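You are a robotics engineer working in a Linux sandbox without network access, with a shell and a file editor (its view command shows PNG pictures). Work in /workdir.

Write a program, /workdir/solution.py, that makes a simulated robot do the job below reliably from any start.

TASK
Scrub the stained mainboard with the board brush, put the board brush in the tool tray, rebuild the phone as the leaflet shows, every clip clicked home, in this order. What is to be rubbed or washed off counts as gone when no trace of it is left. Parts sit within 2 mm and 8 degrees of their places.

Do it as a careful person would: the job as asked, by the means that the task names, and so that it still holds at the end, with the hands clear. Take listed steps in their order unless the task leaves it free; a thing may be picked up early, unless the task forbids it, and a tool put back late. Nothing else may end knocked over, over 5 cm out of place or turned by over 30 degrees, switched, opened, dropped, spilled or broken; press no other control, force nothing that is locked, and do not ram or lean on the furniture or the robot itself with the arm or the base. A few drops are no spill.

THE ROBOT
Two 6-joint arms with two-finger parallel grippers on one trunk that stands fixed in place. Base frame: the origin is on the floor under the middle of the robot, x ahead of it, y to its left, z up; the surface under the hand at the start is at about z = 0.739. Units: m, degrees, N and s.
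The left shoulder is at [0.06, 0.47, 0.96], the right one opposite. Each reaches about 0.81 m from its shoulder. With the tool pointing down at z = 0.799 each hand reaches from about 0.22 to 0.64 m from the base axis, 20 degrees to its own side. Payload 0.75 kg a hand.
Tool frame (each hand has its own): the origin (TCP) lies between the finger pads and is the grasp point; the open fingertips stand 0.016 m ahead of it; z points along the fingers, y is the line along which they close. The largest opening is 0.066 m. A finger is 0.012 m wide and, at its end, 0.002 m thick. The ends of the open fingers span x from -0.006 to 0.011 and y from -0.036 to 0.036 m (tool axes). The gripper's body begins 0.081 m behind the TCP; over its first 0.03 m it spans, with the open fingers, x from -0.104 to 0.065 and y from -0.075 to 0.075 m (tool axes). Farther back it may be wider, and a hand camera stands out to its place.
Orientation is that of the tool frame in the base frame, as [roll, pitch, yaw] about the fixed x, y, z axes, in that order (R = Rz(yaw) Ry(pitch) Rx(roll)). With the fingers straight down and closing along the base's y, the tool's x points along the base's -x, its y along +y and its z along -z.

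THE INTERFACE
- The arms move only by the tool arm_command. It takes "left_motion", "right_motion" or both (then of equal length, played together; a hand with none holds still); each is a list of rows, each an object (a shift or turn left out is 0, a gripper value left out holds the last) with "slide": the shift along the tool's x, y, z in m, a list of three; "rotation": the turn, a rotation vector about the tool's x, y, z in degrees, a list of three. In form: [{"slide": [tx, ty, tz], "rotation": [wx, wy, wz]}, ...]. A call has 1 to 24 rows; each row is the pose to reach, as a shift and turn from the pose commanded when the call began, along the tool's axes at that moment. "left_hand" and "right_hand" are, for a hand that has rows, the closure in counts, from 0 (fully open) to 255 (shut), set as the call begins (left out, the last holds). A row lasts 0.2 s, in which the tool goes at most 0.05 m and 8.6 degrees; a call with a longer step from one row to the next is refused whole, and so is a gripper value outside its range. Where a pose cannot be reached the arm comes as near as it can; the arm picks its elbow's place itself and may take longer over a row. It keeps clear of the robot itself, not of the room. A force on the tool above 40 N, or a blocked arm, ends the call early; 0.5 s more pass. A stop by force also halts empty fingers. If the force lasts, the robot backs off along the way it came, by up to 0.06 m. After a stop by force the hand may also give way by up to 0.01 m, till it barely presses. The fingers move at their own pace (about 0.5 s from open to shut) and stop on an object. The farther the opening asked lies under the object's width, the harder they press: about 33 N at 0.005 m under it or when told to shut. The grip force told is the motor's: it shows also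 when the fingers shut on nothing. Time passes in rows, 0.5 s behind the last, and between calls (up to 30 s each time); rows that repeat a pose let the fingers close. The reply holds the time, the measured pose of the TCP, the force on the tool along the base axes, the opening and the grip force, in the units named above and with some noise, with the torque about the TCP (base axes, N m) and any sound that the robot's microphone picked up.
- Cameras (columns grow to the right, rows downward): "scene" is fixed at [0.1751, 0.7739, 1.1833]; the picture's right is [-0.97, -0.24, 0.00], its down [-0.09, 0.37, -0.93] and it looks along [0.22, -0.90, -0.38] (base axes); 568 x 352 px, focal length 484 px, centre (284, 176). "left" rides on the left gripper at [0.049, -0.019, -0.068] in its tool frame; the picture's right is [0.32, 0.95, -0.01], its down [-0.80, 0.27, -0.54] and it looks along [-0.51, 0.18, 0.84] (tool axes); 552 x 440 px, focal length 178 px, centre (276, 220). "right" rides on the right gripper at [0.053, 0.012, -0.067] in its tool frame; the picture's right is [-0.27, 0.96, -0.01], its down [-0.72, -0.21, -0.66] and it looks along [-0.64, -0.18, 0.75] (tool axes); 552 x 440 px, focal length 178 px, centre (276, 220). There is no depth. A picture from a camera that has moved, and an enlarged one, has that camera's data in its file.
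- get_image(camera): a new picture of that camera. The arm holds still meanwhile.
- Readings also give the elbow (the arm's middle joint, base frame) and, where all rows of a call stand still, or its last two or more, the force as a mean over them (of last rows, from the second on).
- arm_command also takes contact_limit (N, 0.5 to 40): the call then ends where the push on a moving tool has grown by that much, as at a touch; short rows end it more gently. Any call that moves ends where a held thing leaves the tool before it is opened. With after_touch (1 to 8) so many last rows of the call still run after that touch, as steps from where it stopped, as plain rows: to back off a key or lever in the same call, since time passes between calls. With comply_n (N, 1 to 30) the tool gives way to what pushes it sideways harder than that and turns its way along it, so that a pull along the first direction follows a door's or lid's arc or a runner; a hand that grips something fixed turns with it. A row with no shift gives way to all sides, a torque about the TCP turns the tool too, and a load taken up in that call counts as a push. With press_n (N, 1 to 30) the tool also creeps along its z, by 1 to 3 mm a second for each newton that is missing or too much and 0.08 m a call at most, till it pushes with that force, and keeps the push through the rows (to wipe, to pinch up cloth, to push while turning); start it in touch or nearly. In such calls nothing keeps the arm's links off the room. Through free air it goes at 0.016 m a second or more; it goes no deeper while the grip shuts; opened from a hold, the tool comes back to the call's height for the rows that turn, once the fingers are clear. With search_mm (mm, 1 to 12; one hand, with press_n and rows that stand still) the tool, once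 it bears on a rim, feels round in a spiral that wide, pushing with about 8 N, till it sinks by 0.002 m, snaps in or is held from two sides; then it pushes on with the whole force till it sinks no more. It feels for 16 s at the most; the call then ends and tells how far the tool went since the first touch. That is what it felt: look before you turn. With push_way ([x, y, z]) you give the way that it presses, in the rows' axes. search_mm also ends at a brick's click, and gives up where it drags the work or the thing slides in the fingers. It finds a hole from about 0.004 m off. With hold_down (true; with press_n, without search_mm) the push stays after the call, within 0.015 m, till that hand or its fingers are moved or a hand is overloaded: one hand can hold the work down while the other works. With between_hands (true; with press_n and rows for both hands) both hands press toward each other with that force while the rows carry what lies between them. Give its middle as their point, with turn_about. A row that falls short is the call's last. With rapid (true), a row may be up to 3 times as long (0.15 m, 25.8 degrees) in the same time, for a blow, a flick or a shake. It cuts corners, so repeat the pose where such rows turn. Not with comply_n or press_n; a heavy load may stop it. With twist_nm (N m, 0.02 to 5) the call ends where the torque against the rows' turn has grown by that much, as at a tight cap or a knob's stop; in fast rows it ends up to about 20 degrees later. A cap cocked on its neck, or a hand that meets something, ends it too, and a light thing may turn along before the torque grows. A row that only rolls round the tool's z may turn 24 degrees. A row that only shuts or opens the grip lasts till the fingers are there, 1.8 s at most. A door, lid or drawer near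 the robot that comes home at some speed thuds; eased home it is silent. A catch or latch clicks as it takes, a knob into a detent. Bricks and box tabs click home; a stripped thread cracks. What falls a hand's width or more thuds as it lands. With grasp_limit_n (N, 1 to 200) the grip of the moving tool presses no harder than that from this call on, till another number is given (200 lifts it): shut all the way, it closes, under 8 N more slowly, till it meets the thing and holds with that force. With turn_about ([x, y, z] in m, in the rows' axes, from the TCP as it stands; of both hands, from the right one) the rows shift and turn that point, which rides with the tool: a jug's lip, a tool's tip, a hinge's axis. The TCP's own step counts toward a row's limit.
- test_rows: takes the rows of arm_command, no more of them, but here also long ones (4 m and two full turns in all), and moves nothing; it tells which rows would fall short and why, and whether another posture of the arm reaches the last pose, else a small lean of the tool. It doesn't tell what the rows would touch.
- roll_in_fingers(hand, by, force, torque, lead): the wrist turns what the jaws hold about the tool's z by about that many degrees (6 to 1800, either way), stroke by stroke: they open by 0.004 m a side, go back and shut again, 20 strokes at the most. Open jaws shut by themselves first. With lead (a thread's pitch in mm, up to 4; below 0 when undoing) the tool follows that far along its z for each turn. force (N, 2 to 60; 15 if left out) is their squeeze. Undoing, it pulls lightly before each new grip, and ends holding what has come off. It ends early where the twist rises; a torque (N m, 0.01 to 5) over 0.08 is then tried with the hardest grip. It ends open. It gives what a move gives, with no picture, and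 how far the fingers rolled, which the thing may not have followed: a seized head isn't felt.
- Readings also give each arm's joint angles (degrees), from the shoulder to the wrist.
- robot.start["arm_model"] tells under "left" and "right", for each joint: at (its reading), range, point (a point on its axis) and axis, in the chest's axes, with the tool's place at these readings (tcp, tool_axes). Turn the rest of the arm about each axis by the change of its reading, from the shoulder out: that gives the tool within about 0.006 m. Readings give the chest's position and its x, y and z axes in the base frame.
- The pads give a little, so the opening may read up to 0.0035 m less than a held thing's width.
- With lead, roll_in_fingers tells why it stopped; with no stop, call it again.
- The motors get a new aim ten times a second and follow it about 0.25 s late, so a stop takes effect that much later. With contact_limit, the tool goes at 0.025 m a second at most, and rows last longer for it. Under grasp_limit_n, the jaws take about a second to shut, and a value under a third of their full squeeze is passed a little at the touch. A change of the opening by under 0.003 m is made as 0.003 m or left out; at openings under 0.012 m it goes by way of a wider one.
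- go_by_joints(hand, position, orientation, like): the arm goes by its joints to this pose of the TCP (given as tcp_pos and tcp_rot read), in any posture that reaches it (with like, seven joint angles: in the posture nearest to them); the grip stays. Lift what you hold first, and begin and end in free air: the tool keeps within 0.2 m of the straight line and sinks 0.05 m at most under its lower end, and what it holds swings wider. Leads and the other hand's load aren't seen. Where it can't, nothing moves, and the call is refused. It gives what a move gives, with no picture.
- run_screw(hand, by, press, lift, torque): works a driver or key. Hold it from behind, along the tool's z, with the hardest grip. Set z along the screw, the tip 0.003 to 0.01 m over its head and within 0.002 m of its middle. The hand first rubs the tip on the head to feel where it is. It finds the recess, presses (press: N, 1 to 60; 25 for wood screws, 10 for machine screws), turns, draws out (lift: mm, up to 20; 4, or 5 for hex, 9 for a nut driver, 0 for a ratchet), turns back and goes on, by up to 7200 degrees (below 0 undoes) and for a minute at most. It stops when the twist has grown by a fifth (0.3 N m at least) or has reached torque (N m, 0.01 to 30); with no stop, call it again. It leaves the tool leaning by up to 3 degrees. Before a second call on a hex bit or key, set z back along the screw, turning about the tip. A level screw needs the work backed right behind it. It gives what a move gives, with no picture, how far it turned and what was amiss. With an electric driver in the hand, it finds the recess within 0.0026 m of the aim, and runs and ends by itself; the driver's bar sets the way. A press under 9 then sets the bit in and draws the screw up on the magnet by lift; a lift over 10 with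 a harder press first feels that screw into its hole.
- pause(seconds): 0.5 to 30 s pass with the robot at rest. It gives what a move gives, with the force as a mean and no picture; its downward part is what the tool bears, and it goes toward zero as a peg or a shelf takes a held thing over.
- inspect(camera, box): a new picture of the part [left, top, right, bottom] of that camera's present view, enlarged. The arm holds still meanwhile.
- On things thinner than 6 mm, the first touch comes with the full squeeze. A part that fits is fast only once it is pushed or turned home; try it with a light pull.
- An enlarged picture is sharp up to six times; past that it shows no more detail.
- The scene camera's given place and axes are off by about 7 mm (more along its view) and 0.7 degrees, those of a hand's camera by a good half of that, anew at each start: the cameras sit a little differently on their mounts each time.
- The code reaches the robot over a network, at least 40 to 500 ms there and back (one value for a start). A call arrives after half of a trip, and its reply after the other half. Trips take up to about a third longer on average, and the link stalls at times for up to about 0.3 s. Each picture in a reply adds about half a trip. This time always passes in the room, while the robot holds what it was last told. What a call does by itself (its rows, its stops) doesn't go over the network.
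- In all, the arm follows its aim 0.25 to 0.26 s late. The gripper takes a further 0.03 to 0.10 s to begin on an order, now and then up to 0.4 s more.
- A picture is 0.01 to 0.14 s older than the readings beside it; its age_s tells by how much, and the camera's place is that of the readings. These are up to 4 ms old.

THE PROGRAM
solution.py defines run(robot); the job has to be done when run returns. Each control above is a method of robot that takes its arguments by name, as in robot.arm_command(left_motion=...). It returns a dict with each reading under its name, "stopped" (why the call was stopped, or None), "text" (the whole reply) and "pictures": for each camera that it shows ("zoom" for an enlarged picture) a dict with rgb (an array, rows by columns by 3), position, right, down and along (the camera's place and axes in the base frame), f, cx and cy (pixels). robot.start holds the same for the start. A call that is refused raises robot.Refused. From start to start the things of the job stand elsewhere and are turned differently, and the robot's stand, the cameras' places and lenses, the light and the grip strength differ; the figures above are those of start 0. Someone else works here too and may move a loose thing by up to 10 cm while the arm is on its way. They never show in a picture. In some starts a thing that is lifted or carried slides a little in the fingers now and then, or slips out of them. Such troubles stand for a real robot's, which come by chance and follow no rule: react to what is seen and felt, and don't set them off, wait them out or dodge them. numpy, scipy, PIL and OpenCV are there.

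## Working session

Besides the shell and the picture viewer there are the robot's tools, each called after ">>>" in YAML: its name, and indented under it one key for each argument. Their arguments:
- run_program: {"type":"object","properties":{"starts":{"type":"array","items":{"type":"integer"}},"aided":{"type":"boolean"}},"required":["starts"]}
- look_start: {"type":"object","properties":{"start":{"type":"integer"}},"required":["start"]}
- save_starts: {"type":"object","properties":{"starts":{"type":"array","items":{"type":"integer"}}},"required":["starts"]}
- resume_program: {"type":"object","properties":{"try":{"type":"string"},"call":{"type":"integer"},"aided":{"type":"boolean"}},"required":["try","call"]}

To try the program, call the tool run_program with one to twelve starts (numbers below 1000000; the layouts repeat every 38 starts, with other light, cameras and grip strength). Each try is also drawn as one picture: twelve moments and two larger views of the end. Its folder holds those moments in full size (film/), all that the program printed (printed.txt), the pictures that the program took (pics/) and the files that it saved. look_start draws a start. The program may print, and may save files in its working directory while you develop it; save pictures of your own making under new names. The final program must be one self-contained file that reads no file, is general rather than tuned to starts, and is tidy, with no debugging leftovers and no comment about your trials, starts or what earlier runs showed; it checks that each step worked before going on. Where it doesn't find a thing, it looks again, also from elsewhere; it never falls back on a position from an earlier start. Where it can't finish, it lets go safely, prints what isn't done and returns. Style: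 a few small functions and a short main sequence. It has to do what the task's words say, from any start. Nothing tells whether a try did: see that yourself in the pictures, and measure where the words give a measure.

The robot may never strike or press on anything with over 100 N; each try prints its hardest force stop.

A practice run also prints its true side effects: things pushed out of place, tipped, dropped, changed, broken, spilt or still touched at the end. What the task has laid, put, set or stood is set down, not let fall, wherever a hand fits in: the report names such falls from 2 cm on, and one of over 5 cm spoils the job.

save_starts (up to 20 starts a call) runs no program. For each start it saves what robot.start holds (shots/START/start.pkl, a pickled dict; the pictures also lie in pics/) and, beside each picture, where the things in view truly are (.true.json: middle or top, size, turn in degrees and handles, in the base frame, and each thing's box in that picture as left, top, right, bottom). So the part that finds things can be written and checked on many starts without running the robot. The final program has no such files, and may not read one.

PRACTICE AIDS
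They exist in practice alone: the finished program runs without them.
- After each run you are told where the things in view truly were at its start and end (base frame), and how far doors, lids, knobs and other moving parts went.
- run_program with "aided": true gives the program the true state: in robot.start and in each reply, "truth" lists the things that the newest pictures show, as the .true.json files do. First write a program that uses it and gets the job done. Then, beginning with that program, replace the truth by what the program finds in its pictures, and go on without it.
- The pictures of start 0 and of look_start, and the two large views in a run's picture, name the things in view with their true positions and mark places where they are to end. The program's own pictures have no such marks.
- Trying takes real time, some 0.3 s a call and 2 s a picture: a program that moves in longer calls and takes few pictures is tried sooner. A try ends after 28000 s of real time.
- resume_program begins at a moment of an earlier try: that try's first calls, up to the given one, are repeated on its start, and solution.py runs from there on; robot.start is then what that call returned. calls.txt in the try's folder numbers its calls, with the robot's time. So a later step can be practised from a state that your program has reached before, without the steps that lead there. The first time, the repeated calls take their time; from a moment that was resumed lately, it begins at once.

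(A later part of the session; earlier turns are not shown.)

```bash
cd /workdir && cat src/h_bench.py src/i_job.py
```

```text
# --------------------------------------------------------------- the bench

class Scan:
    """A sharp picture of a square of the table from high above, kept to be searched."""

    def __init__(self, arm, aim, height=290, turn=0):
        aim, self.half = np.r_[aim[:2], arm.belief.table + POST], 0.43 * (height + 85)
        travel(arm, overlook(arm, aim, height, turn), opening=66)
        self.plane = pose(aim - self.half / 5 * unit(arm.tool[:3, 0] * [1, 1, 0]))
        arm.snap()
        for corner in box(self.half, self.half):
            arm.snap(apply(self.plane, [*corner, 0]), 1.3 * self.half)
        self.view, eye = arm.sight()[0].flattened(inv(arm.eye) @ self.plane, self.half + 35, 0.7)
        self.eye = arm.eye @ eye
        self.spots = self.survey(1.6).spots(8)
        DEBUG.scan(self, arm)

    def survey(self, cell, spot=None):
        plane, half = (inv(self.eye) @ self.plane, self.half + 30 * cell) if spot is None else (spot, 16)
        return Survey(self.view, plane, half, cell, TRAY_WHITE)

    def find(self, thing):
        """Where a thing may lie, as (likeness, pose)."""
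        shape, lies = thing.shape, thing.lies(1.6)
        if shape.radius < 12:
            found = [max((self.survey(0.7, spot).find(shape, yaws, 1, attitude)[0] for attitude, yaws in lies[:2]), key=first)
                     for spot in self.spots]
        else:
            found = self.survey(np.clip(shape.radius / 30, 1.2, 2)).find(shape, lies[0][1], 2)
        return [(likeness, self.eye @ T) for likeness, T in found]


class Watch:
    """A sight of the table all along the way of a carry, to tell by later where a thing has got to."""

    def __init__(self, item, carry):
        self.item, self.arm, self.origin = item, carry.arm, item.middle
        self.ends = np.array([item.middle, apply(carry.end, TIP)])
        self.ends[:, 2] = carry.arm.belief.table + POST
        self.before = self.look()

    def look(self):
        arm, middle, way = self.arm, self.ends.mean(0), self.ends[1] - self.ends[0]
        travel(arm, overlook(arm, middle, 260, wrap(heading(middle - SHOULDER[arm.side]) + 90 - heading(way), 180)), opening=66)
        arm.snap()
        for point in np.linspace(*self.ends, 1 + round(norm(way) / 150)):
            arm.snap(point, 280)
        return arm.sight()

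    def changes(self):
        """Points at which something has come or gone, the thing's old place last."""
        radius, after = self.item.shape.radius, self.look()
        DEBUG.watch(self, after)
        points = changes(self.before, after, pose(self.ends.mean(0)), np.ptp(self.ends, axis=0).max() / 2 + 160, radius)
        return sorted(points[:4], key=lambda point: norm((point - self.origin)[:2]) < 3 + radius / 2)


def candidates(scans, thing, passed):
    """Points where the scans suggest a thing, the likeliest first, but none near the points passed."""
    points = []
    for likeness, T in sorted((found for scan in scans for found in scan.find(thing)), key=first, reverse=True):
        if all(norm((T[:3, 3] - point)[:2]) > 12 for point in points + passed):
            points.append(apply(T, thing.shape.face * Z))
    return points


class Bench:
    """The two arms and what they know of the things before them."""

    def __init__(self, robot):
        self.belief = Belief(739)
        self.arms, self.arm = [Arm(robot, self.belief, side) for side in ("left", "right")], None
        self.phone, self.parts = Thing("phone frame", Shape(JIG_TOP + FRAME)), phone_parts()
        self.brush = Item("board brush", 1, HEAD_GRIP, 11, 5)
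        self.brush.roughness = np.array([1.5, 0.7, 1.5, 8, 1, 0.7])
        self.brush.sides = {roll: Shape(prisms) for roll, prisms in BRUSH_SIDES.items()}
        self.scans, self.emptied, self.room, self.watch = [], [], None, None

    @property
    def clicks(self):
        return sum(arm.clicks for arm in self.arms)

    def use(self, arm):
        """Make this the working arm, and take the other one out of its way."""
        if arm is not self.arm:
            if self.arm:
                self.arm.go(aloft(self.arm, self.arm.tool), in_reach(self.arm, aloft(self.arm, self.arm.tool, 130), 60))
            self.arm = None
            for each in sorted(self.arms, key=lambda a: a is arm):
                each.swing(hand_pose([330, (0.6 if each is arm else 0.85) * SHOULDER[each.side][1], 930], 0))
            self.arm = arm
        return arm

    def arm_for(self, point):
        spans = [norm((point - SHOULDER[arm.side])[:2]) for arm in self.arms]
        return self.use(self.arm if self.arm and spans[self.arms.index(self.arm)] < 640 else self.arms[np.argmin(spans)])

    def find_phone(self, arm):
        for aim in ((440, -50), (420, -250), (420, 150)):
            for likeness, T in Scan(arm, aim).find(self.phone):
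                DEBUG.say("phone?", likeness, as_vector(T))
                self.belief.put(self.phone, raised(T, self.belief.table + JIG - T[2, 3]), [30, 30, 0, .02, .02, 5])
                travel(arm, overlook(arm, T[:3, 3], 160))
                if look(arm, self.phone, least=0.55, within=40, yaws=np.add.outer([0, 180], [-6, -3, 0, 3, 6]).ravel()):
                    return
        raise Trouble("the phone frame is not to be seen")

    def calibrate(self, arm):
        """Learn where the camera sits from its view of the fingers, and the joints' errors from views of the phone."""
        travel(arm, overlook(arm, np.r_[330, 0.32 * SHOULDER[arm.side][1], self.belief.table], 90))
        for opening in (66, 33.13, 8.02):
            arm.grip(opening)
            arm.fingers.shape = Fingers(opening - 0.1)
            for side in (-1, 1) if opening > 30 else (0,):
                arm.snap(apply(arm.tool, TIP + [0, side * opening / 2, -5]), 45)
            arm.see(arm.fingers)
        good = 0
        for distance, turn, lean in 2 * [(120, 0, 10), (85, 70, 0), (65, -60, 15), (55, 0, 35), (60, 0, -10)]:
            travel(arm, overlook(arm, self.phone.pose[:3, 3], distance if good else 120, turn, lean), opening=66)
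            for x in (-45, 45):
                arm.snap(apply(self.phone.pose, x * X), 120)
            good += arm.see(self.phone, 0.55, within=40) > 0
            if good == 5:
                return
        raise Trouble(f"the {arm.side} camera does not make out the phone frame")

    def survey(self, turn=0):
        """Scans of the whole bench."""
        scans = []
        for arm in sorted(self.arms, key=lambda a: a is not self.arm):
            inner, outer = self.phone.pose[1, 3] + ([130, 380] if arm.side == "left" else [-110, -290])
            for aim in ((290, inner), (460, inner), (630, inner), (610, outer), (440, outer), (270, outer)):
                scans.append(Scan(self.use(arm), aim, turn=turn))
        return scans

    def get_bearings(self):
        self.find_phone(self.use(self.arms[1]))
        for arm in self.arms[::-1]:
            self.calibrate(self.use(arm))
            arm.fence = self.phone.pose[1, 3] - 420
            DEBUG.say("cal", self.belief.state[arm.slot], self.belief.table, as_vector(self.phone.pose))
        self.phone.shape = Shape(FRAME)
        self.scans = self.survey()
        self.stops(self.brush)

    # finding things

    def landing(self, eye, point):
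        """Where a small thing that an eye sees in line with a point lies: on the jig, or else down by the trays."""
        high, low = (eye + (point - eye) * (self.belief.table + height - eye[2]) / (point - eye)[2]
                     for height in (JIG + 7, TRAY + 2))
        return high if (abs(apply(inv(self.phone.pose), high)[:2]) < [97, 55]).all() else low

    def leads(self, item):
        """Where to look for an item: points, the score that it takes there, and whether to look from high up first."""
        if item.pose is None:
            yield from ((point, 1.1, True) for point in candidates(self.scans, item, self.emptied)[:5])
        else:
            last = item.middle
            yield last, 1.1, False
            if self.watch and self.watch.item is item:
                self.use(self.watch.arm)
                yield from [(self.landing(self.arm.eye[:3, 3], point), 0.8, False) for point in self.watch.changes()]
            for turn in (0, 70):
                scan = Scan(self.arm_for(last), last, 240, turn)
                yield from ((point, 1.1, True) for point in candidates([scan], item, [])[:3])
        item.loose = True
        for turn in (25, -25):
            yield from ((point, 1.1, True) for point in candidates(self.survey(turn), item, [])[:7])

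    def inspect(self, item, point, height, within):
        """Look at a point from two sides. Gives the score and the pose of the item there, and the sights."""
        arm, sights = self.arm_for(point), []
        for side in (-17, 17):
            travel(arm, viewpoint(arm, overlook(arm, point, height), point, side), opening=66)
            arm.snap(point, 2 * item.shape.radius + 65)
            sights.append(arm.sight())
        results = []
        for roll in item.sides if item.loose else [0]:
            item.shape = item.sides[roll]
            results.append((*recognise(item, sights, point, within), roll))
        score, T, item.roll = max(results, key=first)
        item.shape = item.sides[item.roll]
        DEBUG.inspected(self, item, point, height, score, T, sights)
        doubtful = item.small and score > 0.8 and (score < 1.2 or tilt(T) > 20) and within > 12
        rivals = [part for part in self.parts if doubtful and part.small and part is not item]
        if not -8 < T[2, 3] - self.belief.table < 40 or any(recognise(rival, sights, T[:3, 3], 3)[0] > score for rival in rivals):
            score = 0
        return score * (item.loose or tilt(T) < 25), T, sights

    def locate(self, item):
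        """Find an item and measure how it lies."""
        for point, least, doubtful in self.leads(item):
            for height in [280] * doubtful + [45 + item.shape.radius]:
                score, T, sights = self.inspect(item, point, height, 20 if least > 1 else 5 + item.shape.radius / 3)
                point = apply(T, item.shape.face * Z)
                if score < (0.85 if height == 280 else least):
                    break
            else:
                slope = min(np.ptp(apply(T, item.shape.corners())[:, 2]) - 1, T[2, 3] - self.belief.table)
                flat = tilt(T) < 20 and slope < item.shape.radius / 20
                self.belief.put(item, level(T) if flat else T, [1.5, 1.5, 1.5, *[0.2 if flat else 3] * 2, 2])
                item.clutter = Clutter(item, sights)
                self.emptied.append(point)
                return
        raise Lost(f"the {item.name} is nowhere to be seen")

    def find_tool_tray(self):
        """The pose of the floor of the long green tray, and its length and width."""
        for shift in ((-170, -170), (-170, -270), (-170, -50), (-70, -170), (-170, 150), (0, -300)):
            aim = np.maximum(self.phone.pose[:3, 3] + [*shift, 0], [280, -np.inf, 0])
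            scan = Scan(self.arm_for(aim), aim, 330, heading(aim - SHOULDER[self.arm.side]))
            red, green, blue = cv2.split(np.log(scan.survey(1).image))
            mask = cv2.morphologyEx(np.uint8((green > red + 0.3) & (green > blue + 0.15)), cv2.MORPH_OPEN, np.ones((3, 3)))
            for contour in cv2.findContours(mask, cv2.RETR_EXTERNAL, cv2.CHAIN_APPROX_SIMPLE)[0]:
                centre, size, yaw = cv2.minAreaRect(contour)
                if 195 < max(size) < 280 and 45 < min(size) < 90:
                    centre = apply(scan.plane, [*np.subtract(centre, len(mask) / 2), TRAY - POST])
                    DEBUG.say("tray", centre, np.round(size), round(yaw), )
                    return pose(centre, (yaw + 90 * (size[1] > size[0])) * Z), np.array([max(size), min(size)])
        raise Lost("the tool tray is nowhere to be seen")

    def stops(self, item):
        """Level poses of an item on bare table, which is told by the colour around the jig."""
        if not self.arm.load:
            aim = self.phone.pose[:3, 3] * [0.75, 0.4, 0]
            scan = Scan(self.arm, aim, 330, heading(aim - SHOULDER[self.arm.side]))
            survey = scan.survey(3)
            hue = np.log(cv2.GaussianBlur(survey.image, (0, 0), 0.7)) @ [[1, 0, 0], [-1, 1, 0.25], [0, -1, 0]]
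            self.grid = np.diag([1 / 3, 1 / 3, 1, 1]) @ pose(np.full(3, 1.5 * len(hue))) @ inv(scan.plane)
            rim = self.cells(apply(self.phone.pose, np.c_[disc(2) * [135, 95], np.zeros(32)]), hue)
            bare = norm(hue - np.median(hue[rim][survey.shown[rim]], 0), axis=2) < 0.13
            bare = np.uint8(bare & survey.shown & ((features(survey.image)[..., 2:] ** 2).sum(2) < 0.3))
            if item.pose is not None and apply(item.pose, item.shape.corners())[:, 2].max() < self.belief.table + 3:
                own = apply(item.pose, item.shape.corners() + 11 * np.sign(item.shape.corners()))
                cv2.fillPoly(bare, [np.int32(apply(self.grid, own)[:, :2])], 1)
            self.room = 3 * cv2.distanceTransform(bare, cv2.DIST_L2, 3)
            DEBUG.room(survey.image, self.room)
        random = np.random.default_rng(len(self.emptied))
        spots = random.uniform([230, -260, self.belief.table], [self.phone.pose[0, 3] + 30, 260, self.belief.table], (1500, 3))
        places = np.array([pose(spot, yaw * Z) for spot in spots[self.room[self.cells(spots, self.room)] > 22]
                           for yaw in np.arange(random.uniform(0, 15), 360 / item.fold, 15)])
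        room = np.sqrt(self.room[self.cells(spread(places, item.shape.hull[::4]), self.room)].clip(0, 20)).mean(1)
        return random.permutation(places[room >= np.sort(room)[-100:][0]])[:240]

    def cells(self, points, image):
        cells = apply(self.grid, points).astype(int).clip(0, len(image) - 1)
        return cells[..., 1], cells[..., 0]


# ----------------------------------------------------------------- the job

TRIES = 6
MISHAPS = Trouble, ValueError, IndexError, cv2.error     # the last three come of pictures that show too little


def take(bench, item, goals):
    """Get an item that has been located into a hand that can bring it to one of the goals. Gives that carry."""
    for _ in range(10):
        carry, direct = plan_leg(bench, item, goals)
        if carry.arm is None:
            raise Trouble(f"no arm can carry the {item.name} to its place")
        DEBUG.say("plan", item.name, carry.arm.side, "direct" if direct else "STOP", np.round(hand_angles(carry.start)),
                  np.round(hand_angles(carry.end)), carry.width, "cost %.1f" % carry.cost)
        bench.use(carry.arm)
        bench.watch = Watch(item, carry)
        if pick(item, carry) and direct:
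            check_load(carry.arm)
            return carry
        if direct:
            raise Trouble(f"the {item.name} sits askew in the fingers")
        set_down(carry.arm, carry.end, bench.belief.table)
        bench.locate(item)
    raise Trouble(f"the {item.name} does not come to lie the right way")


def recover(bench):
    """After a step that failed: get the working hand empty and into free air."""
    arm = bench.arm
    if arm is None:
        return
    item = arm.load
    if item and arm.opening > 2 and "left the tool" not in str(arm.reply["stopped"]):
        arm.rise(8)
        arm.swing(in_reach(arm, aloft(arm, arm.tool), 30))
        ends = bench.stops(item) @ inv(level(item.place)) @ arm.tool
        cost = effort(bench, ends)[bench.arms.index(arm)]
        for k in np.argsort(cost)[:np.isfinite(cost).sum()]:
            if route(arm, arm.tool, aloft(arm, ends[k])):
                return set_down(arm, ends[k], bench.belief.table)
    if item:
        arm.load = None
        bench.belief.put(item, raised(item.place, bench.belief.table + TRAY - item.foot), np.full(6, 10))
    arm.grip(min(66, arm.opening + 6))
    arm.rise(max(10, bench.belief.table + 60 - arm.tip[2]), pace=8)
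    arm.swing(in_reach(arm, raised(arm.tool, 10), 30))


def persist(bench, step, *arguments):
    """Try a step till it works."""
    for attempt in range(TRIES):
        try:
            if attempt:
                recover(bench)
            return step(bench, *arguments)
        except MISHAPS as trouble:
            DEBUG.trouble(trouble)
            if attempt == TRIES - 1:
                raise


def stains(arm, board, T):
    """Look at the board past the brush from two sides. Gives the points of it that are brown."""
    points = []
    for side in (-30, 30):
        travel(arm, viewpoint(arm, T, apply(board.pose, BOARD_MIDDLE), side))
        if look(arm, board, within=8, hiding=[arm.load]):
            image, shown = top_view(arm.view, inv(arm.eye) @ board.pose @ pose(2.5 * Z), 33, 0.5)
            red, green, blue = cv2.split(np.log(image))
            grid = np.dstack(np.meshgrid(*2 * [np.arange(-33, 33, 0.5)]))
            open_board = np.all([board.shape.label(grid + shift) == 1 for shift in disc(3)[::4]], 0)
            brown = shown & open_board & (green > blue + 0.3) & (abs(red - green - 0.17) < 0.22)
            points.append(grid[cv2.blur(np.float32(brown), (5, 5)) > 0.5])
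    DEBUG.say("stains", [len(p) for p in points])
    if not points:
        raise Trouble(f"the {board.name} is not where it was")
    return np.concatenate(points)


def scrub(bench, board):
    """Brush the board till no stain shows, and lay the brush back."""
    brush = bench.brush
    bench.locate(board)
    middle = apply(board.pose, BOARD_MIDDLE)
    yaw = heading(min((middle - shoulder for shoulder in SHOULDER.values()), key=norm))
    bench.locate(brush)
    carry = take(bench, brush, [pose(middle, yaw * Z) @ inv(BRISTLES)])
    stains(carry.arm, board, carry.end)
    spot, width = BOARD_MIDDLE, 26
    for _ in range(4):
        rub(carry.arm, pose(apply(board.pose, spot), yaw * Z), width)
        left = stains(carry.arm, board, carry.end)
        if not len(left):
            return set_down(carry.arm, carry.start, bench.belief.table)
        spot, width = np.r_[left.mean(0), spot[2]], 14
    raise Trouble(f"the stain does not come off the {board.name}")


def stow(bench, brush):
    """Put the brush in the tool tray."""
    brush.grips, brush.waist = HANDLE_GRIPS, 8
    tray, _ = bench.find_tool_tray()
    bench.locate(brush)
    carry = take(bench, brush, [tray @ pose(y * Y, yaw * Z) for y in (-5, 0, 5) for yaw in (0, 180)])
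    set_down(carry.arm, carry.end, tray[2, 3])
    tray, size = bench.find_tool_tray()
    bench.locate(brush)
    if (abs(apply(inv(tray) @ brush.pose, brush.shape.corners())) > [*size / 2, 8]).any():
        raise Trouble(f"the {brush.name} does not lie in the tool tray")


def lay_finger_on(bench, part):
    """Touch a part in the phone. Gives how much higher it feels than it will be when it is home."""
    arm, T, opening = plan_touch(bench, part)
    aim = tied(T, bench.phone)
    examine(bench.use(arm), bench.phone, T, [part], spare=2)
    height = touch(arm, aim(), opening)
    DEBUG.say("touch", arm.side, arm.tip - apply(aim(), TIP), "height %.2f" % height)
    return height


def settle(bench, part):
    """Slide a part that lies about its seat into it and press it, till it looks right and has clicked or lies low."""
    radius, pressed, slips = part.shape.radius, False, 0
    for attempt in range(9):
        clicked = part.clip and bench.clicks > part.clicks_before
        if clicked and not part.thin:
            return
        error = misfit(bench.arm, bench.phone, part)
        if error is None or slips == 2:
            part.laid = clicked
            raise Trouble(f"the {part.name} is not at its seat")
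        askew = max(norm(error[:2]) / 1.15, norm(error[3:5]) / (2 + 60 / radius), abs(error[5]) / 4)
        if clicked and askew < 1.5 + 0.1 * attempt:
            return
        if askew > 3 + radius / 8:
            break
        height = lay_finger_on(bench, part)
        arm, home = bench.arm, not part.clip and max(askew, height / (0.45 + radius / 100)) < 1 + attempt / 12
        if height < -1.5:
            home, slips = False, slips + 1
        elif not home and (askew > 1 or pressed and (norm(error[:2]) > 0.5 or not part.clip)):
            way = part.pose[:3, :2] @ (np.radians([error[4], -error[3]]) * radius / 2 - error[:2])
            arm.drag(unit(way * [1, 1, 0]) * (norm(error[:2]) + (0 if part.thin and part.clip else 0.7)), -error[5])
            pressed = False
        elif not home:
            press(arm, 30 if part.clip else 20 if part.small else 10)
            pressed = True
        arm.rise(12, pace=5)
        if home:
            return
    part.stuck = not (part.clip and bench.clicks > part.clicks_before)
    raise Trouble(f"the {part.name} does not go home")


def install(bench, part):
    """Put a part in the phone. One that lies about its seat already is only taken out if it is stuck there."""
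    phone = bench.phone
    if part.clicks_before is None:
        part.clicks_before = bench.clicks
    if not part.laid:
        bench.locate(part)
    if part.stuck or not part.laid:
        part.laid = part.stuck = False
        carry = take(bench, part, [phone.pose @ seat for seat in part.seats])
        lay_in(carry.arm, phone, part.seats[carry.goal])
        part.laid = True
    settle(bench, part)
    part.loose = False
    phone.shape = Shape(phone.shape.prisms + moved(part.shape.prisms, part.nearest_seat(inv(phone.pose) @ part.pose)))


def steps(bench):
    """The job, as what each step is called, its function and what that is about."""
    board = next(part for part in bench.parts if "mainboard" in part.name)
    return ([("looking over the bench", Bench.get_bearings), (f"scrubbing the {board.name}", scrub, board),
             (f"putting away the {bench.brush.name}", stow, bench.brush)]
            + [(f"fitting the {part.name}", install, part) for part in bench.parts])


def run(robot):
    bench = Bench(robot)
    to_do = steps(bench)
    try:
        while to_do:
            persist(bench, *to_do[0][1:])
            to_do.pop(0)
        print("The job is done.")
    except (Lost, *MISHAPS) as mishap:
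        print(f"Giving up, as {mishap}. Not done: {', '.join(step[0] for step in to_do)}.")
    with suppress(*MISHAPS):
        persist(bench, recover)
        bench.use(None)
```

```bash
cd /workdir && cat src/e_arm.py src/f_plan.py
```

```text
# -------------------------------------------------------------------- arms

class Trouble(Exception):
    """A step did not work."""


class Lost(Exception):
    """A thing is nowhere to be found."""


def rows_between(A, B, shift, turn):
    """In how many steps of at most this shift and turn the pose A gets to B."""
    move = as_vector(inv(A) @ B)
    return int(max(norm(move[:3]) / shift, norm(move[3:]) / turn)) + 1


def hand_pose(tip, yaw, lean=0, bank=0):
    """The tool pose with the fingertips there, pointing down, leaning toward the heading yaw and banked about it."""
    return pose(tip, yaw * Z) @ spin(bank * X) @ spin((180 - lean) * Y) @ pose(-TIP)


def fingertips(opening, width=TIP_WIDTH):
    """The corners of the fingers' ends, in the tool's axes."""
    return TIP + np.c_[box(width, opening), np.full(4, -0.2)]


def lowest(T, opening=0):
    """How far down the fingertips reach at a tool pose."""
    return apply(T, fingertips(opening))[:, 2].min()


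class Arm:
    """One arm, commanded joint by joint so that its sag and friction can be allowed for."""
    # Command minus angle, in the middle of the friction, for the levers of the upper arm, the forearm and the hand.
    SAG = -np.array([[0, 0, 0], [.96, .64, .13], [0, .45, .08], [0, 0, 0], [0, 0, .35], [0, 0, 0]])
    FRICTION = np.array([.33, .66, .42, .14, .12, .27])     # half the dead band; the shoulder's per degree of sag
    SCATTER = np.array([.06, .12, .18, .14, .2, .12])       # of where a joint comes to rest
    CREEP = np.array([.015, .01, .01, .2, .2, .15])         # the step at which the friction builds up
    STIFFNESS = np.radians([76, 210, 225, 36, 78, 18]) * 1000     # N mm per degree
    LIFT_LIMIT = 69.9

    def __init__(self, robot, belief, side):
        self.robot, self.belief, self.side = robot, belief, side
        self.slot, self.load, self.clicks, self.q = belief.reserve(belief.ARM_DOUBT), None, 0, 0
        belief.lasting += list(self.slot)
        self.fence = SHOULDER["right"][1]       # how far to the right it goes of its own accord
        self.read(robot.start)
        picture = robot.start["pictures"][side]
        self.focal, self.middle = picture["f"], np.array([picture["cx"], picture["cy"]])
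        self.given_mount, self.mount_readings = inv(forward(side, self.q)) @ camera_pose(picture), []
        self.command, self.trim, self.friction = self.q, np.zeros(6), self.FRICTION
        self.trim_doubt, self.friction_doubt = (0.5 * self.SCATTER) ** 2, (0.12 * self.FRICTION) ** 2
        self.fingers = Thing("fingers", None)
        belief.put(self.fingers, np.eye(4), np.zeros(6), self)

    def call(self, control, **arguments):
        try:
            reply = getattr(self.robot, control)(**arguments)
        except self.robot.Refused as refusal:
            raise Trouble(f"{control} was refused: {refusal}") from None
        heard = "".join(line for line in reply["text"].splitlines() if line.startswith("heard"))
        self.clicks += heard.count("snap") - heard.count("pop")
        return reply

    # what is known about it

    def read(self, reply):
        def value(name):
            return np.array(reply[f"{self.side}_{name}"], float)
        before, self.q = self.q, np.delete(value("joint angles"), 2)
        self.travel = min(1, norm((self.q - before) * [1, 1, .5, 1, .5, .3]) / 30)
        self.belief.loosen(self.slot, np.sqrt(self.travel) * self.belief.ARM_DRIFT)
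        self.poses = [pose(value("tcp_pos") * 1000,
                           Rotation.from_euler("xyz", value("tcp_rot"), degrees=True).as_rotvec(degrees=True))]
        self.angles, self.force, self.opening = self.q, value("contact_force"), 1000 * value("opening")
        self.squeeze, self.reply, self.view = value("finger_force"), reply, View()
        self.fuse()

    def fuse(self):
        """The joint angles that agree best with all readings taken at this posture."""
        back = inv(forward(self.side, self.angles))
        weight = np.sqrt(len(self.poses)) / np.array([.12, .12, .12, .05, .05, .05])
        miss = np.mean([as_vector(back @ T) for T in self.poses], 0)
        A = np.r_[jacobian(self.side, self.angles) * weight[:, None], np.eye(6) / 0.04]
        self.q = self.angles + np.linalg.lstsq(A, np.r_[miss * weight, np.zeros(6)], rcond=None)[0]

    @staticmethod
    def levers(q):
        return np.sin(np.radians([q[1] + 11, q[1] + q[2], q[1] + q[2] + q[4]]))

    def bending(self, q):
        """How each offset and bend of the error model shows in the joints."""
        return np.c_[np.eye(6), np.eye(6)[:, [1, 2, 4]] * (self.levers(q) - [.85, .95, 0])]

    def sensitivity(self):
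        J = jacobian(self.side, self.q + self.offsets(self.q))
        return np.c_[J @ self.bending(self.q), np.r_[self.tool[:3, :3].T, np.zeros((3, 3))]]

    def offsets(self, q):
        return self.bending(q) @ self.belief.state[self.slot[:9]]

    def pose_at(self, q):
        return pose(self.belief.state[self.slot[9:12]]) @ forward(self.side, q + self.offsets(q))

    def joints_for(self, T):
        q = inverse(self.side, pose(-self.belief.state[self.slot[9:12]]) @ T)
        return q - self.offsets(q - self.offsets(q))

    @property
    def tool(self):
        return self.pose_at(self.q)

    @property
    def tip(self):
        return apply(self.tool, TIP)

    @property
    def lowest(self):
        return lowest(self.tool, self.opening)

    @property
    def mount(self):
        return self.given_mount @ nudge(self.belief.state[self.slot[12:]])

    @property
    def eye(self):
        return self.tool @ self.mount

    # its camera

    def snap(self, point=None, size=0):
        """Add a picture to the view from this posture: whole, or enlarged to a patch of that size at the point."""
        while self.travel > 0.01:
            self.read(self.call("pause", seconds=0.5))
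        if point is None:
            picture = self.call("get_image", camera=self.side)["pictures"][self.side]
        else:
            seen = apply(inv(self.eye), point)
            scale = self.focal / max(seen[2], 10)
            half = self.middle * np.clip(size * scale / (2 * self.middle[1]), 1 / 6, 1)
            centre = np.clip(seen[:2] * scale + self.middle, half, 2 * self.middle - half)
            box = [float(v) for v in np.r_[centre - half, centre + half]]
            picture = self.call("inspect", camera=self.side, box=box)["pictures"]["zoom"]
        told = camera_pose(picture) @ inv(self.given_mount)
        self.mount_readings.append(as_vector(inv(told) @ self.poses[0]))
        self.poses.append(told @ nudge(np.mean(self.mount_readings, 0)))
        self.fuse()
        self.view.add(picture)
        DEBUG.picture(self, picture)

    def sight(self, hiding=()):
        """The view from this posture, but for what the fingers and these things hide, and its eye."""
        bodies = [apply(self.tool, blade) for blade in Fingers(self.opening).blades(60)]
        bodies += [apply(thing.place, thing.shape.hull + np.sign(thing.shape.hull) * [2.5, 2.5, 0]) for thing in hiding]
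        self.view.screen_off([apply(inv(self.eye), body) for body in bodies])
        return self.view, self.eye

    def hints(self, thing, within, yaws=(-6, -3, 0, 3, 6)):
        """Poses before the camera that a search for a thing finds within so many mm of its place."""
        (T, _, S), shape = self.belief.expect(self, thing), thing.shape
        ray = inv(T)[:3, 3]
        doubt = np.sqrt(ray @ S[:3, :3] @ ray) / (ray @ ray)
        planes = [pose(k * doubt * T[:3, 3]) @ T @ pose(shape.face * Z)
                  for k in ((-1.6, -0.8, 0, 0.8, 1.6) if doubt * shape.radius > 1.5 * shape.step else (0,))]
        return [None] + [Survey(self.view, plane, shape.radius + 5 * shape.step + within, shape.step).find(shape, yaws)[0][1]
                         for plane in planes]

    def see(self, thing, least=0.35, within=0, hiding=(), **options):
        """Match a thing in the pictures taken at this posture. Gives the share of its edges found, or 0."""
        if thing is not self.fingers:
            self.sight(hiding)
        return self.belief.observe(self, self.view, thing, least, self.hints(thing, within, **options) if within else [None])

    # its motion

    def dead_band(self, q):
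        """What the friction's measure is multiplied by: the shoulder's grows with its load."""
        return np.array([1, -self.SAG[1] @ self.levers(q), 1, 1, 1, 1])

    def lead(self, q, ways=0, force=np.zeros(3)):
        """The command that brings the joints, moving these ways, to these angles with the fingertips exerting a force."""
        force = force @ forward(self.side, q)[:3, :3]
        give = np.degrees(jacobian(self.side, q).T) @ np.r_[force, np.radians(np.cross(TIP, force))] / self.STIFFNESS
        return q + self.SAG @ self.levers(q) + self.trim + ways * self.friction * self.dead_band(q) + give

    def swing(self, T):
        """Go through free air by the joints. This also sets the command to a known pose."""
        q = self.lead(self.joints_for(T))
        aim = forward(self.side, q)
        angles = Rotation.from_matrix(aim[:3, :3]).as_euler("xyz", degrees=True)
        self.read(self.call("go_by_joints", hand=self.side, position=list(aim[:3, 3] / 1000), orientation=list(angles),
                            like=list(np.insert(q, 2, 0))))
        self.command = q

    def send(self, commands, opening=None, **options):
        """Play rows of joint commands."""
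        if opening is not None:
            options[f"{self.side}_hand"] = int(round(255 * np.clip(1 - opening / 66, 0, 1)))
        rows = [self.command]
        for q in np.minimum(commands, [360, self.LIFT_LIMIT, 360, 360, 360, 360]):
            n = rows_between(forward(self.side, rows[-1]), forward(self.side, q), 46, 8)
            rows += list(np.linspace(rows[-1], q, n + 1)[1:])
        for k in range(1, len(rows), 24):
            chunk, back = rows[k:k + 24], inv(forward(self.side, self.command))
            moves = [as_vector(back @ forward(self.side, q)) for q in chunk]
            options[f"{self.side}_motion"] = [{"slide": list(m[:3] / 1000), "rotation": list(m[3:])} for m in moves]
            self.read(self.call("arm_command", **options))
            self.command = self.q if self.reply["stopped"] else chunk[-1]
            DEBUG.move(self)
            if self.reply["stopped"] and (self.load or "left the tool" not in self.reply["stopped"]):
                raise Trouble(self.reply["stopped"])
            if self.load and self.opening < 2:
                raise Trouble(f"the {self.load.name} left the tool")
            if self.reply["stopped"]:
                return self.send(rows[k:])
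            if "out of reach" in self.reply["text"]:
                self.swing(pose([2, 0, 2]) @ self.tool)

    def bearing(self, q, force):
        """The command under which the joints stay at these angles while the fingertips bear down with a force."""
        return self.lead(q, np.sign(force) * np.eye(6)[1], -force * Z)

    def grip(self, opening, rows=3, force=0, **options):
        self.send([self.bearing(self.q, force)] * rows, opening, **options)

    def go(self, *goals, pace=30, force=0, **options):
        """Move the tool in straight lines through these poses, easing out of the first and into the last."""
        poses = [self.tool]
        for start, goal in zip([self.tool, *goals], goals):
            n = rows_between(start, goal, pace, 6.5)
            poses += [between(start, goal, step / n) for step in range(1, n + 1)]
        poses[1:1] = [between(*poses[:2], 0.3)]
        poses[-1:-1] = [between(*poses[-2:], 0.65)]
        path = [self.joints_for(T) for T in poses[1:]]
        ways = np.tanh(np.diff([self.q, *path], axis=0) / self.CREEP)
        self.send([self.lead(q, way, -force * Z) for q, way in zip(path, ways)], **options)

    def rise(self, height, pace=6):
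        self.go(raised(self.tool, height), pace=pace)

    def adjust(self, step):
        """Make one small step of the joints, and learn their trim and friction from the miss."""
        before, way = self.q, np.tanh(step / self.CREEP)
        command = self.lead(before + step, way)
        if abs(command - self.command)[:3].max() < 0.15 and not step[1]:
            # The motors ignore a command that barely changes, so vary the shoulder's within its dead band.
            command[1] += np.copysign(0.2, command[1] - self.command[1])
        self.send([command])
        stuck = (abs(self.q - before) < 0.04) * [1, 1, 1, 0, 0, 1]
        miss, way = (before + step - self.q + 0.1 * way * stuck).clip(-.5, .5), way * self.dead_band(before)
        gain = (step != 0) / (self.trim_doubt + way ** 2 * self.friction_doubt + self.SCATTER ** 2)
        self.trim = (self.trim + gain * self.trim_doubt * miss).clip(-2.5 * self.SCATTER, 2.5 * self.SCATTER)
        self.friction = (self.friction + gain * self.friction_doubt * way * miss).clip(*np.outer([.5, 1.6], self.FRICTION))
        self.trim_doubt = self.trim_doubt * (1 - gain * self.trim_doubt) + (0.02 * self.FRICTION) ** 2
        self.friction_doubt = self.friction_doubt * (1 - gain * way ** 2 * self.friction_doubt) + (0.02 * self.FRICTION) ** 2

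    def linearise(self, goal, points):
        """How the joints shift these points of the tool and turn the tool, and what of that is missing to a goal."""
        T = self.tool
        J = np.kron(np.eye(2), T[:3, :3]) @ jacobian(self.side, self.q + self.offsets(self.q))
        levers = np.radians(np.dot(points, T[:3, :3].T))
        return (np.vstack([J[:3] + np.cross(J[3:].T, lever).T for lever in levers] + [J[3:]]),
                np.r_[(apply(goal, points) - apply(T, points)).ravel(), as_vector(goal @ inv(T))[3:]])

    def steer(self, goal, points, across, upright, tries, turn=2.5):
        """Adjust the joints till these points of the tool are within so many mm of where the goal has them."""
        scale = np.r_[np.tile([across, across, upright], len(points)), turn, turn, 2.5]
        self.trim_doubt = np.maximum(self.trim_doubt, (0.3 * self.SCATTER) ** 2)
        for attempt in range(tries + 1):
            A, miss = self.linearise(goal, points)
            DEBUG.steer(self, attempt, miss, len(points))
            if abs(miss / scale).max() < 1 + attempt / tries or attempt == tries:
                DEBUG.steered(self)
                return abs(miss / scale).max() < 2
            self.adjust(self.best_step(A / scale[:, None], miss / scale))

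    @staticmethod
    def best_step(A, miss):
        """The step that removes the miss with the fewest of the three heavy joints, which stay put when unused."""
        for heavy in ((0, 0, 0), (0, 1, 0), (0, 0, 1), (1, 0, 0), (0, 1, 1), (1, 1, 0), (1, 1, 1)):
            used = A * [*heavy, 1, 1, 1]
            step = np.linalg.solve(used.T @ used + 0.3 * np.eye(6), used.T @ miss)
            if abs(A @ step - miss).max() < 0.85 - 0.15 * sum(heavy):
                break
        return step

    def push(self, force, T):
        """Bear down with this force on what holds the tool up at the pose T."""
        command = self.bearing(self.joints_for(T), force)
        self.send([(self.command + command) / 2, command])

    def drag(self, shift, turn, force=4):
        """Bear down lightly, and pull harder and harder till the fingertips have shifted and turned so far."""
        tips = fingertips(self.opening, 0)[1:3]
        goal = pose(self.tip + shift, turn * Z) @ pose(-self.tip) @ self.tool
        way = unit(self.linearise(goal, tips)[1][:6])
        weight = np.r_[np.ones(6), 0.15, 0.15, 0.15]
        for pull in np.arange(0.5, 6, 0.6):
            A, miss = self.linearise(goal, tips)
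            if miss[:6] @ way < 0.4:
                break
            A = A * weight[:, None] * [1, 0, 1, 1, 1, 1]     # the shoulder has too much friction for this
            step = np.linalg.solve(A.T @ A + 0.01 * np.eye(6), A.T @ (miss * [1, 1, 0, 1, 1, 0, 0, 0, 0.15]))
            self.send([self.lead(self.q + step, np.tanh(step / 0.2), pull * unit(shift) - force * Z)])
            DEBUG.say("   drag", apply(goal, TIP) - self.tip, self.force)


# ---------------------------------------------------------------- planning

CARRY = 46      # how high over the table the fingertips travel
BODY = np.c_[polygon(65, 25, 0, 50, -104, 25, -104, -25, 0, -50, 65, -25), np.full(6, -81)]    # the gripper's corners
SHANKS = np.concatenate([Fingers(20).blades(length) for length in (25, 50)])[:, [4, 7]].reshape(-1, 3)


def hand_angles(T):
    """The yaw, the lean and the bank of a tool pose."""
    return heading(T[:, 1]) - 90, heading(-T[2, [2, 0]]), np.degrees(np.arcsin(T[2, 1]))


def spread(poses, points):
    """The points at each of many poses."""
    return points @ np.swapaxes(poses[..., :3, :3], -1, -2) + poses[..., None, :3, 3]


def off_trunk(T):
    """How far the gripper's body stays from the robot's own at these tool poses."""
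    return (spread(T, BODY) @ [1, 0, 0.3]).min(-1) - 434


def strain(arm, T):
    """How awkward tool poses are for an arm; infinite where it cannot take them."""
    q = inverse(arm.side, T) - arm.offsets(np.array([0, 62, 45, 0, 45, 0]))
    _, lift, elbow, twist, bend, roll = np.moveaxis(abs(q), -1, 0)
    lean = np.degrees(np.arccos(np.clip(-T[..., 2, 2], -1, 1)))
    terms = [lean / 40, (55 - elbow) / 15, (lift - 64) / 4, twist / 70, (28 - bend) / 15, roll / 300, 1 - off_trunk(T) / 35]
    possible = (lift < 70) & (elbow > 20) & (twist < 100) & (bend > 15) & (bend < 118) & (roll < 160) & (terms[-1] < 1)
    return np.where(possible, np.square(np.maximum(terms, 0)).sum(0), np.inf)


def effort(bench, T):
    """The strain of tool poses for each arm; infinite too where the hand would meet the jig or the trays."""
    cost = np.array([strain(arm, T) for arm in bench.arms])
    some = np.isfinite(cost).any(0)
    x, y, z = np.moveaxis(spread(inv(bench.phone.pose) @ T[some], np.r_[BODY, SHANKS]), -1, 0)
    blocked = ((abs(x) < 102) & (abs(y) < 60) & (z < 7)).any(1) | (z[:, :len(BODY)] < 16 - JIG).any(1)
    cost[:, some] += np.where(blocked, np.inf, 0)
    return cost


def aloft(arm, T, height=CARRY):
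    return raised(T, max(0, arm.belief.table + height - apply(T, TIP)[2]))


def in_reach(arm, T, elbow=45):
    """The pose, shifted as far as it takes to keep the hand over the bench and the elbow bent."""
    T = pose([max(0, 25 - off_trunk(T)), max(0, arm.fence - T[1, 3]), 0]) @ T
    inward = pose(-2 * unit((T[:3, 3] - SHOULDER[arm.side]) * [T[0, 3] > 330, 1, 0]))
    while arm.joints_for(T)[2] < elbow:
        T = inward @ T
    return T


def route(arm, A, B):
    """Tool poses from A to B along which the wrist stays within its limits and a held thing stays level."""
    (yaw_a, *tilts_a), (yaw_b, *tilts_b) = hand_angles(A), hand_angles(B)
    q_a, q_b = arm.joints_for(A), arm.joints_for(B)
    turn = wrap(yaw_b - yaw_a)
    for turn in (turn, turn - np.copysign(360, turn)):
        a, b = np.r_[apply(A, TIP), yaw_a, tilts_a], np.r_[apply(B, TIP), yaw_a + turn, tilts_b]
        stops = np.linspace(a, b, int(max(norm((b - a)[:3]) / 29, norm((b - a)[3:]) / 6.3)) + 2)
        path = [in_reach(arm, hand_pose(s[:3], *s[3:]), min(40, q_a[2], q_b[2])) for s in stops[1:-1]] + [B]
        q = np.array([q_a] + [arm.joints_for(T) for T in path])
        if abs(np.diff(q, axis=0)).max() < 45 and abs(q[1:, [3, 5]]).max() < 172 and q[:, 4].max() < 124:
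            return path
    return None


def pinch(lean, depth):
    """The tool pose with the blades centred on the origin and their lowest corner so far under it."""
    T = hand_pose(0 * Z, 0, lean)
    T = raised(T, -depth - lowest(T))
    blade = apply(T, np.r_[BLADE_END[1:3], BLADE_END[1:3] + 30 * BLADE_TAPER[1:3]])
    corner = blade[:2, 2].argmin()
    sides = [np.interp(0, blade[i, 2] + [0, 1e-3, 2e-3], blade[i, 0]) for i in ([corner, 0, 2], [corner, 1, 3])]
    return pose(-np.mean(sides) * X) @ T


def on_posts(item, table):
    return tilt(item.pose) < 10 and (POST + TRAY) / 2 < item.pose[2, 3] - table < JIG


def ground(item, table):
    """The height of what is under the fingers beside an item."""
    return item.foot - (POST - TRAY) * on_posts(item, table)


def grasps(item, table):
    """All ways to pinch an item where it lies: tool poses, widths, and what speaks against each, anywhere and here."""
    options, floor, raised_up = [], ground(item, table), on_posts(item, table)
    for x, y, yaw, width, against in HANDLE_GRIPS[1:3] if item.roll else item.grips:
        centre, closing = apply(item.pose, [x, y, item.waist]), (item.pose @ spin(yaw * Z))[:3, 1]
        fingers = Fingers(width + 6).outline()[::7]
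        for lean in range(-40, 51, 5):
            T = pinch(lean, min(item.depth, centre[2] - floor))
            for flip, shift in product((-90, 90), (0,) if item.thin else (0, -3.5, 3.5)):
                G = pose(centre, (heading(closing) + flip) * Z) @ pose(shift * X) @ T
                crowded = 1e3 * (against >= 3) if raised_up else 25 * item.clutter(apply(inv(item.pose) @ G, fingers))
                missed = sum(np.exp(-(norm(as_vector(inv(G) @ item.pose @ M)[3:]) / 25) ** 2) for M in item.misses)
                options.append((G, width, against + abs(shift) / 4, 15 * closing[2] ** 2 + crowded + 2 * missed))
    return [np.array(column) for column in zip(*options)]


def hindrance(phone, T, widths):
    """How far fingers round things of these widths have to stay over the tool poses T, to clear what is in the phone."""
    tips = spread(inv(phone.pose) @ T, np.array([np.concatenate(Fingers(width + 3).blades(4)) for width in widths]))
    near, over = (abs(tips[..., :2]) < [80, 40]).all(-1).any(-1), np.zeros(T.shape[:-2])
    over[near] = np.maximum(0, -phone.shape.clearance(tips[near], 2.5))
    return over


def easiest(bench, cost, starts, ends, widths):
    """Of the ways to carry, indexed by arm, end and grasp, the cheapest that a wrist can follow."""
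    for a, end, g in zip(*np.unravel_index(np.argsort(cost, None)[:150], cost.shape)):
        arm = bench.arms[a]
        if np.isfinite(cost[a, end, g]) and route(arm, aloft(arm, starts[g]), aloft(arm, ends[end, g])):
            return Carry(arm, starts[g], widths[g], ends[end, g], end, cost[a, end, g])
    return Carry(None, None, 0, None, 0, np.inf)


Carry = namedtuple("Carry", "arm start width end goal cost")


def plan_carry(bench, item, goals, stops=()):
    """The first leg of the easiest way to one of the goals, if need be by way of stops on the table."""
    starts, widths, against, here = grasps(item, bench.belief.table)
    ends = np.array([*goals, *stops])[:, None] @ inv(level(item.pose)) @ starts
    cost, is_stop = effort(bench, ends), np.arange(len(ends)) >= len(goals)
    cost[:, ~is_stop] += (hindrance(bench.phone, ends[~is_stop], widths) / 3) ** 2
    here += hindrance(bench.phone, starts, widths) ** 2
    rest = np.where(is_stop, np.inf, 0)
    for _ in range(2):
        onward = (cost + rest[:, None]).min(1, keepdims=True) + against
        rest[is_stop] = 1.5 + 1.5 * item.thin + 2 * item.stops_made + (cost + onward).min((0, 2))[is_stop]
    rest += norm(ends[:, 0, :3, 1] - starts[0, :3, 1], axis=1) * item.shape.radius / 150
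    return easiest(bench, (effort(bench, starts) + against + here)[:, None] + cost + rest[:, None], starts, ends, widths)


def plan_turn(bench, item, stops):
    """The carry to one of the stops that turns an item farthest toward upright."""
    starts, widths, against, here = grasps(item, bench.belief.table)
    here += hindrance(bench.phone, starts, widths) ** 2
    options = [(stop[:3, 3] + height * Z, heading(stop[:3, 3] - shoulder), lean) for stop in stops[::len(stops) // 6 + 1]
               for shoulder in SHOULDER.values() for lean in range(-45, 61, 5) for height in (8, 14, 20)]
    ends = np.array([hand_pose(*option) for option in options])
    up = unit(item.pose[:3, 2] @ starts[:, :3, :3] * [1, 0, 1])
    askew = np.degrees(np.arccos(np.clip(ends[:, 2, :3] @ up.T, -1, 1)))
    release = effort(bench, ends) + [(tip[2] - bench.belief.table) / 15 for tip, _, _ in options]
    cost = (effort(bench, starts) + against + here)[:, None] + release[..., None] + askew / 12 + 5 * (askew > 91)
    return easiest(bench, cost, starts, np.broadcast_to(ends[:, None], (*askew.shape, 4, 4)), widths)


def plan_leg(bench, item, goals):
    """The next carry on an item's way to one of the goals, and whether it is the last."""
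    if item.roll:
        return plan_carry(bench, item, raised(bench.stops(item), 4) @ spin(-55 * np.sign(item.roll) * X)), False
    if tilt(item.pose) > (12 if item.shape.radius < 25 else 50):
        return plan_turn(bench, item, bench.stops(item)), False
    if tilt(item.pose) > 12:
        return plan_carry(bench, item, bench.stops(item)), False
    carry = plan_carry(bench, item, goals)
    if carry.cost > 3 + 2 * item.stops_made:
        carry = plan_carry(bench, item, goals, bench.stops(item))
    item.stops_made += carry.goal >= len(goals)
    return carry, carry.goal < len(goals)


def plan_touch(bench, part):
    """The arm, the tool pose and the opening that best bring a corner of each fingertip onto a part in the phone."""
    T = bench.phone.pose @ part.nearest_seat(inv(bench.phone.pose) @ part.pose)
    point = np.r_[apply(part.pose, part.button)[:2], apply(T, part.button)[2]]
    options = [(hand_pose(point, heading(part.pose[:, 0]) + yaw, lean) @ pose([-TIP_WIDTH / 2 * np.sign(lean), 0, 0.2]),
                (part.span / (abs(spin(yaw * Z)[:2, 1]) + 1e-6)).min())
               for yaw in range(0, 360, 15) for lean in (-20, -12, 12, 16, 20, 25, 30, 35, 40, 45, 50)]
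    room = np.array([bench.phone.shape.clearance(apply(inv(bench.phone.pose) @ G, Fingers(opening).outline()[::3]), 1.5)
                     for G, opening in options])
    poses = np.array([G for G, _ in options])
    cost = (effort(bench, poses) + 3 * np.minimum(room - 0.3, 0) ** 2
            + [np.minimum(strain(arm, raised(poses, -30)), 20) + 0.5 * (arm is not bench.arm) for arm in bench.arms])
    if not np.isfinite(cost.min()):
        raise Trouble(f"no fingertip gets to the {part.name}")
    a, k = np.unravel_index(cost.argmin(), cost.shape)
    return bench.arms[a], *options[k]
```

```bash
cd /workdir && tail -22 runs/041_start1063/log.txt | cut -c1-160; cat x13.py
```

```text
[70 96s]   fit 16 pic 34 l phone frame  q 0.73 s 5.0 [-1.73 -3.15 -2.65 -0.56  0.3   0.12] sd [0.77 0.96 1.09 0.25 0.23 0.15]
[74 102s]   fit 17 pic 36 l phone frame  q 0.37 s 7.6 [ 2.32  2.4   2.44  0.07 -0.29 -0.08] sd [0.43 0.79 0.76 0.12 0.12 0.1 ]
[78 106s]   fit 18 pic 38 l phone frame  q 0.36 s 5.5 [ 1.56  0.3   2.11 -0.07 -0.22 -0.03] sd [0.42 0.64 0.72 0.1  0.1  0.07]
[82 110s]   fit 19 pic 40 l phone frame  q 0.70 s 1.5 [ 0.49  0.14  0.76  0.11 -0.05 -0.03] sd [0.57 0.86 0.87 0.1  0.09 0.09]
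[86 117s]   fit 20 pic 42 l phone frame  q 0.41 s 4.6 [ 0.65  2.2   1.16  0.17 -0.17 -0.07] sd [0.53 0.75 0.78 0.13 0.12 0.1 ]
[91 126s]   fit 21 pic 44 l phone frame  q 0.72 s 0.7 [-0.24 -0.01 -0.33 -0.01  0.    0.01] sd [0.47 0.68 0.75 0.09 0.09 0.07]
[95 132s]   fit 22 pic 46 l phone frame  q 0.26 s 9.9 [ 2.71 -1.34  2.66 -0.37 -0.32 -0.17] sd [0.4  0.67 0.67 0.1  0.11 0.09]
[99 136s]   fit 23 pic 48 l phone frame  q 0.36 s 6.9 [ 1.78  0.39  1.96 -0.09 -0.2  -0.08] sd [0.39 0.58 0.63 0.08 0.09 0.07]
[99 136s] Traceback (most recent call last):
  File "solution.py", line 2271, in run
    try: main(DEBUG.wrap(robot))
         ~~~~^^^^^^^^^^^^^^^^^^^
  File "solution.py", line 2319, in main
    b=Bench(robot);b.get_bearings()
                   ~~~~~~~~~~~~~~^^
  File "solution.py", line 1762, in get_bearings
    self.calibrate(self.use(arm))
    ~~~~~~~~~~~~~~^^^^^^^^^^^^^^^
  File "solution.py", line 1748, in calibrate
    raise Trouble(f"the {arm.side} camera does not make out the phone frame")
<run_path>.Trouble: the left camera does not make out the phone frame


START=int((re.findall(r'start(\d+)',os.getcwd()) or [0])[-1])
def attempt(b,f,*a):
    try: return persist(b,f,*a)
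    except (Lost,*MISHAPS) as e: say("FAILED",a[0].name,e);recover(b)
def twist(b,p):
    b.locate(p);c=plan_carry(b,p,[p.pose]);arm=b.use(c.arm);reach_round(p,c)
    arm.grip(0,6,force=3,grasp_limit_n=200);say('TW shut',arm.opening,c.width,*rel(p.name),b.clicks);T=arm.tool;o=arm.tip
    for a in (5,10,18,0):
        arm.go(pose(o,a*Z)@pose(-o)@T,pace=3,force=3);arm.snap();say('TW',a,as_vector(arm.tool@inv(T))[5].round(1),arm.opening,*rel(p.name),DEBUG.truth['phone frame']['yaw'],b.clicks)
    arm.grip(arm.opening+6);arm.rise(15)
def late(b):
    for k in (5,10,11,12,13):
        p=b.parts[k];DEBUG.checkpoint((b,k+2),'%d %s cpu %d'%(k+2,p.name,time.process_time()));attempt(b,install,p);say('END',p.name,*DEBUG.rel(p.name))
    if START%2: twist(b,p)
def fetch(b,p,goals):
    b.locate(p);return take(b,p,goals)
def drops(b):
    rnd=np.random.default_rng(START)
    def no_survey(turn=0): raise Lost('no survey')
    b.survey=no_survey
    order=[b.parts[k] for k in np.roll([0,11,1,13,2,7,9,6],START)]
    if START%2: order=[b.brush]+order
    for p in order:
        goals=[b.phone.pose@s for s in p.seats] if p is not b.brush else None
        if p is b.brush:
            b.locate(p);goals=[raised(p.pose,20)]
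        for cycle in range(3):
            c=attempt(b,fetch,p,goals)
            if c is None:
                t=DEBUG.truth[p.name];b.inspect(p,np.array(t['centre'])*1000+b.phone.pose[:3,3]-tpose('phone frame')[:3,3],45+p.shape.radius,8);break
            arm=c.arm;say('HOLDS',p.name,'tilt',DEBUG.truth[p.name]['tilt'])
            path=route(arm,aloft(arm,arm.tool),aloft(arm,c.end));T=path[rnd.integers(len(path))];o=apply(T,TIP)
            y,l,_=hand_angles(T)
            T=hand_pose(o,y,l,rnd.choice([-50,50])) if p is b.brush else hand_pose(o,y,l+rnd.uniform(-25,25),rnd.uniform(-25,25))
            try:
                travel(arm,in_reach(arm,T,30));arm.load=None;b.belief.put(p,raised(p.place,b.belief.table+TRAY-p.foot),np.full(6,10))
                arm.go(pose(np.r_[rnd.normal(size=2)*8,4])@arm.tool,opening=arm.opening+8);arm.rise(15)
            except Trouble as e: say('TROUBLE',e);recover(b)
            arm.snap();t=DEBUG.truth[p.name];say('DROPPED',p.name,np.round(np.array(t['centre'][:2])*1000-o[:2]),*rel(p.name))
            p.stops_made=0
        else:
            try: b.locate(p)
            except (Lost,*MISHAPS) as e: say('FAILED',p.name,e)
def main(robot):
    DEBUG.cap=1500
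    b=Bench(robot);b.get_bearings()
    (late if START<1000 else drops)(b)
```

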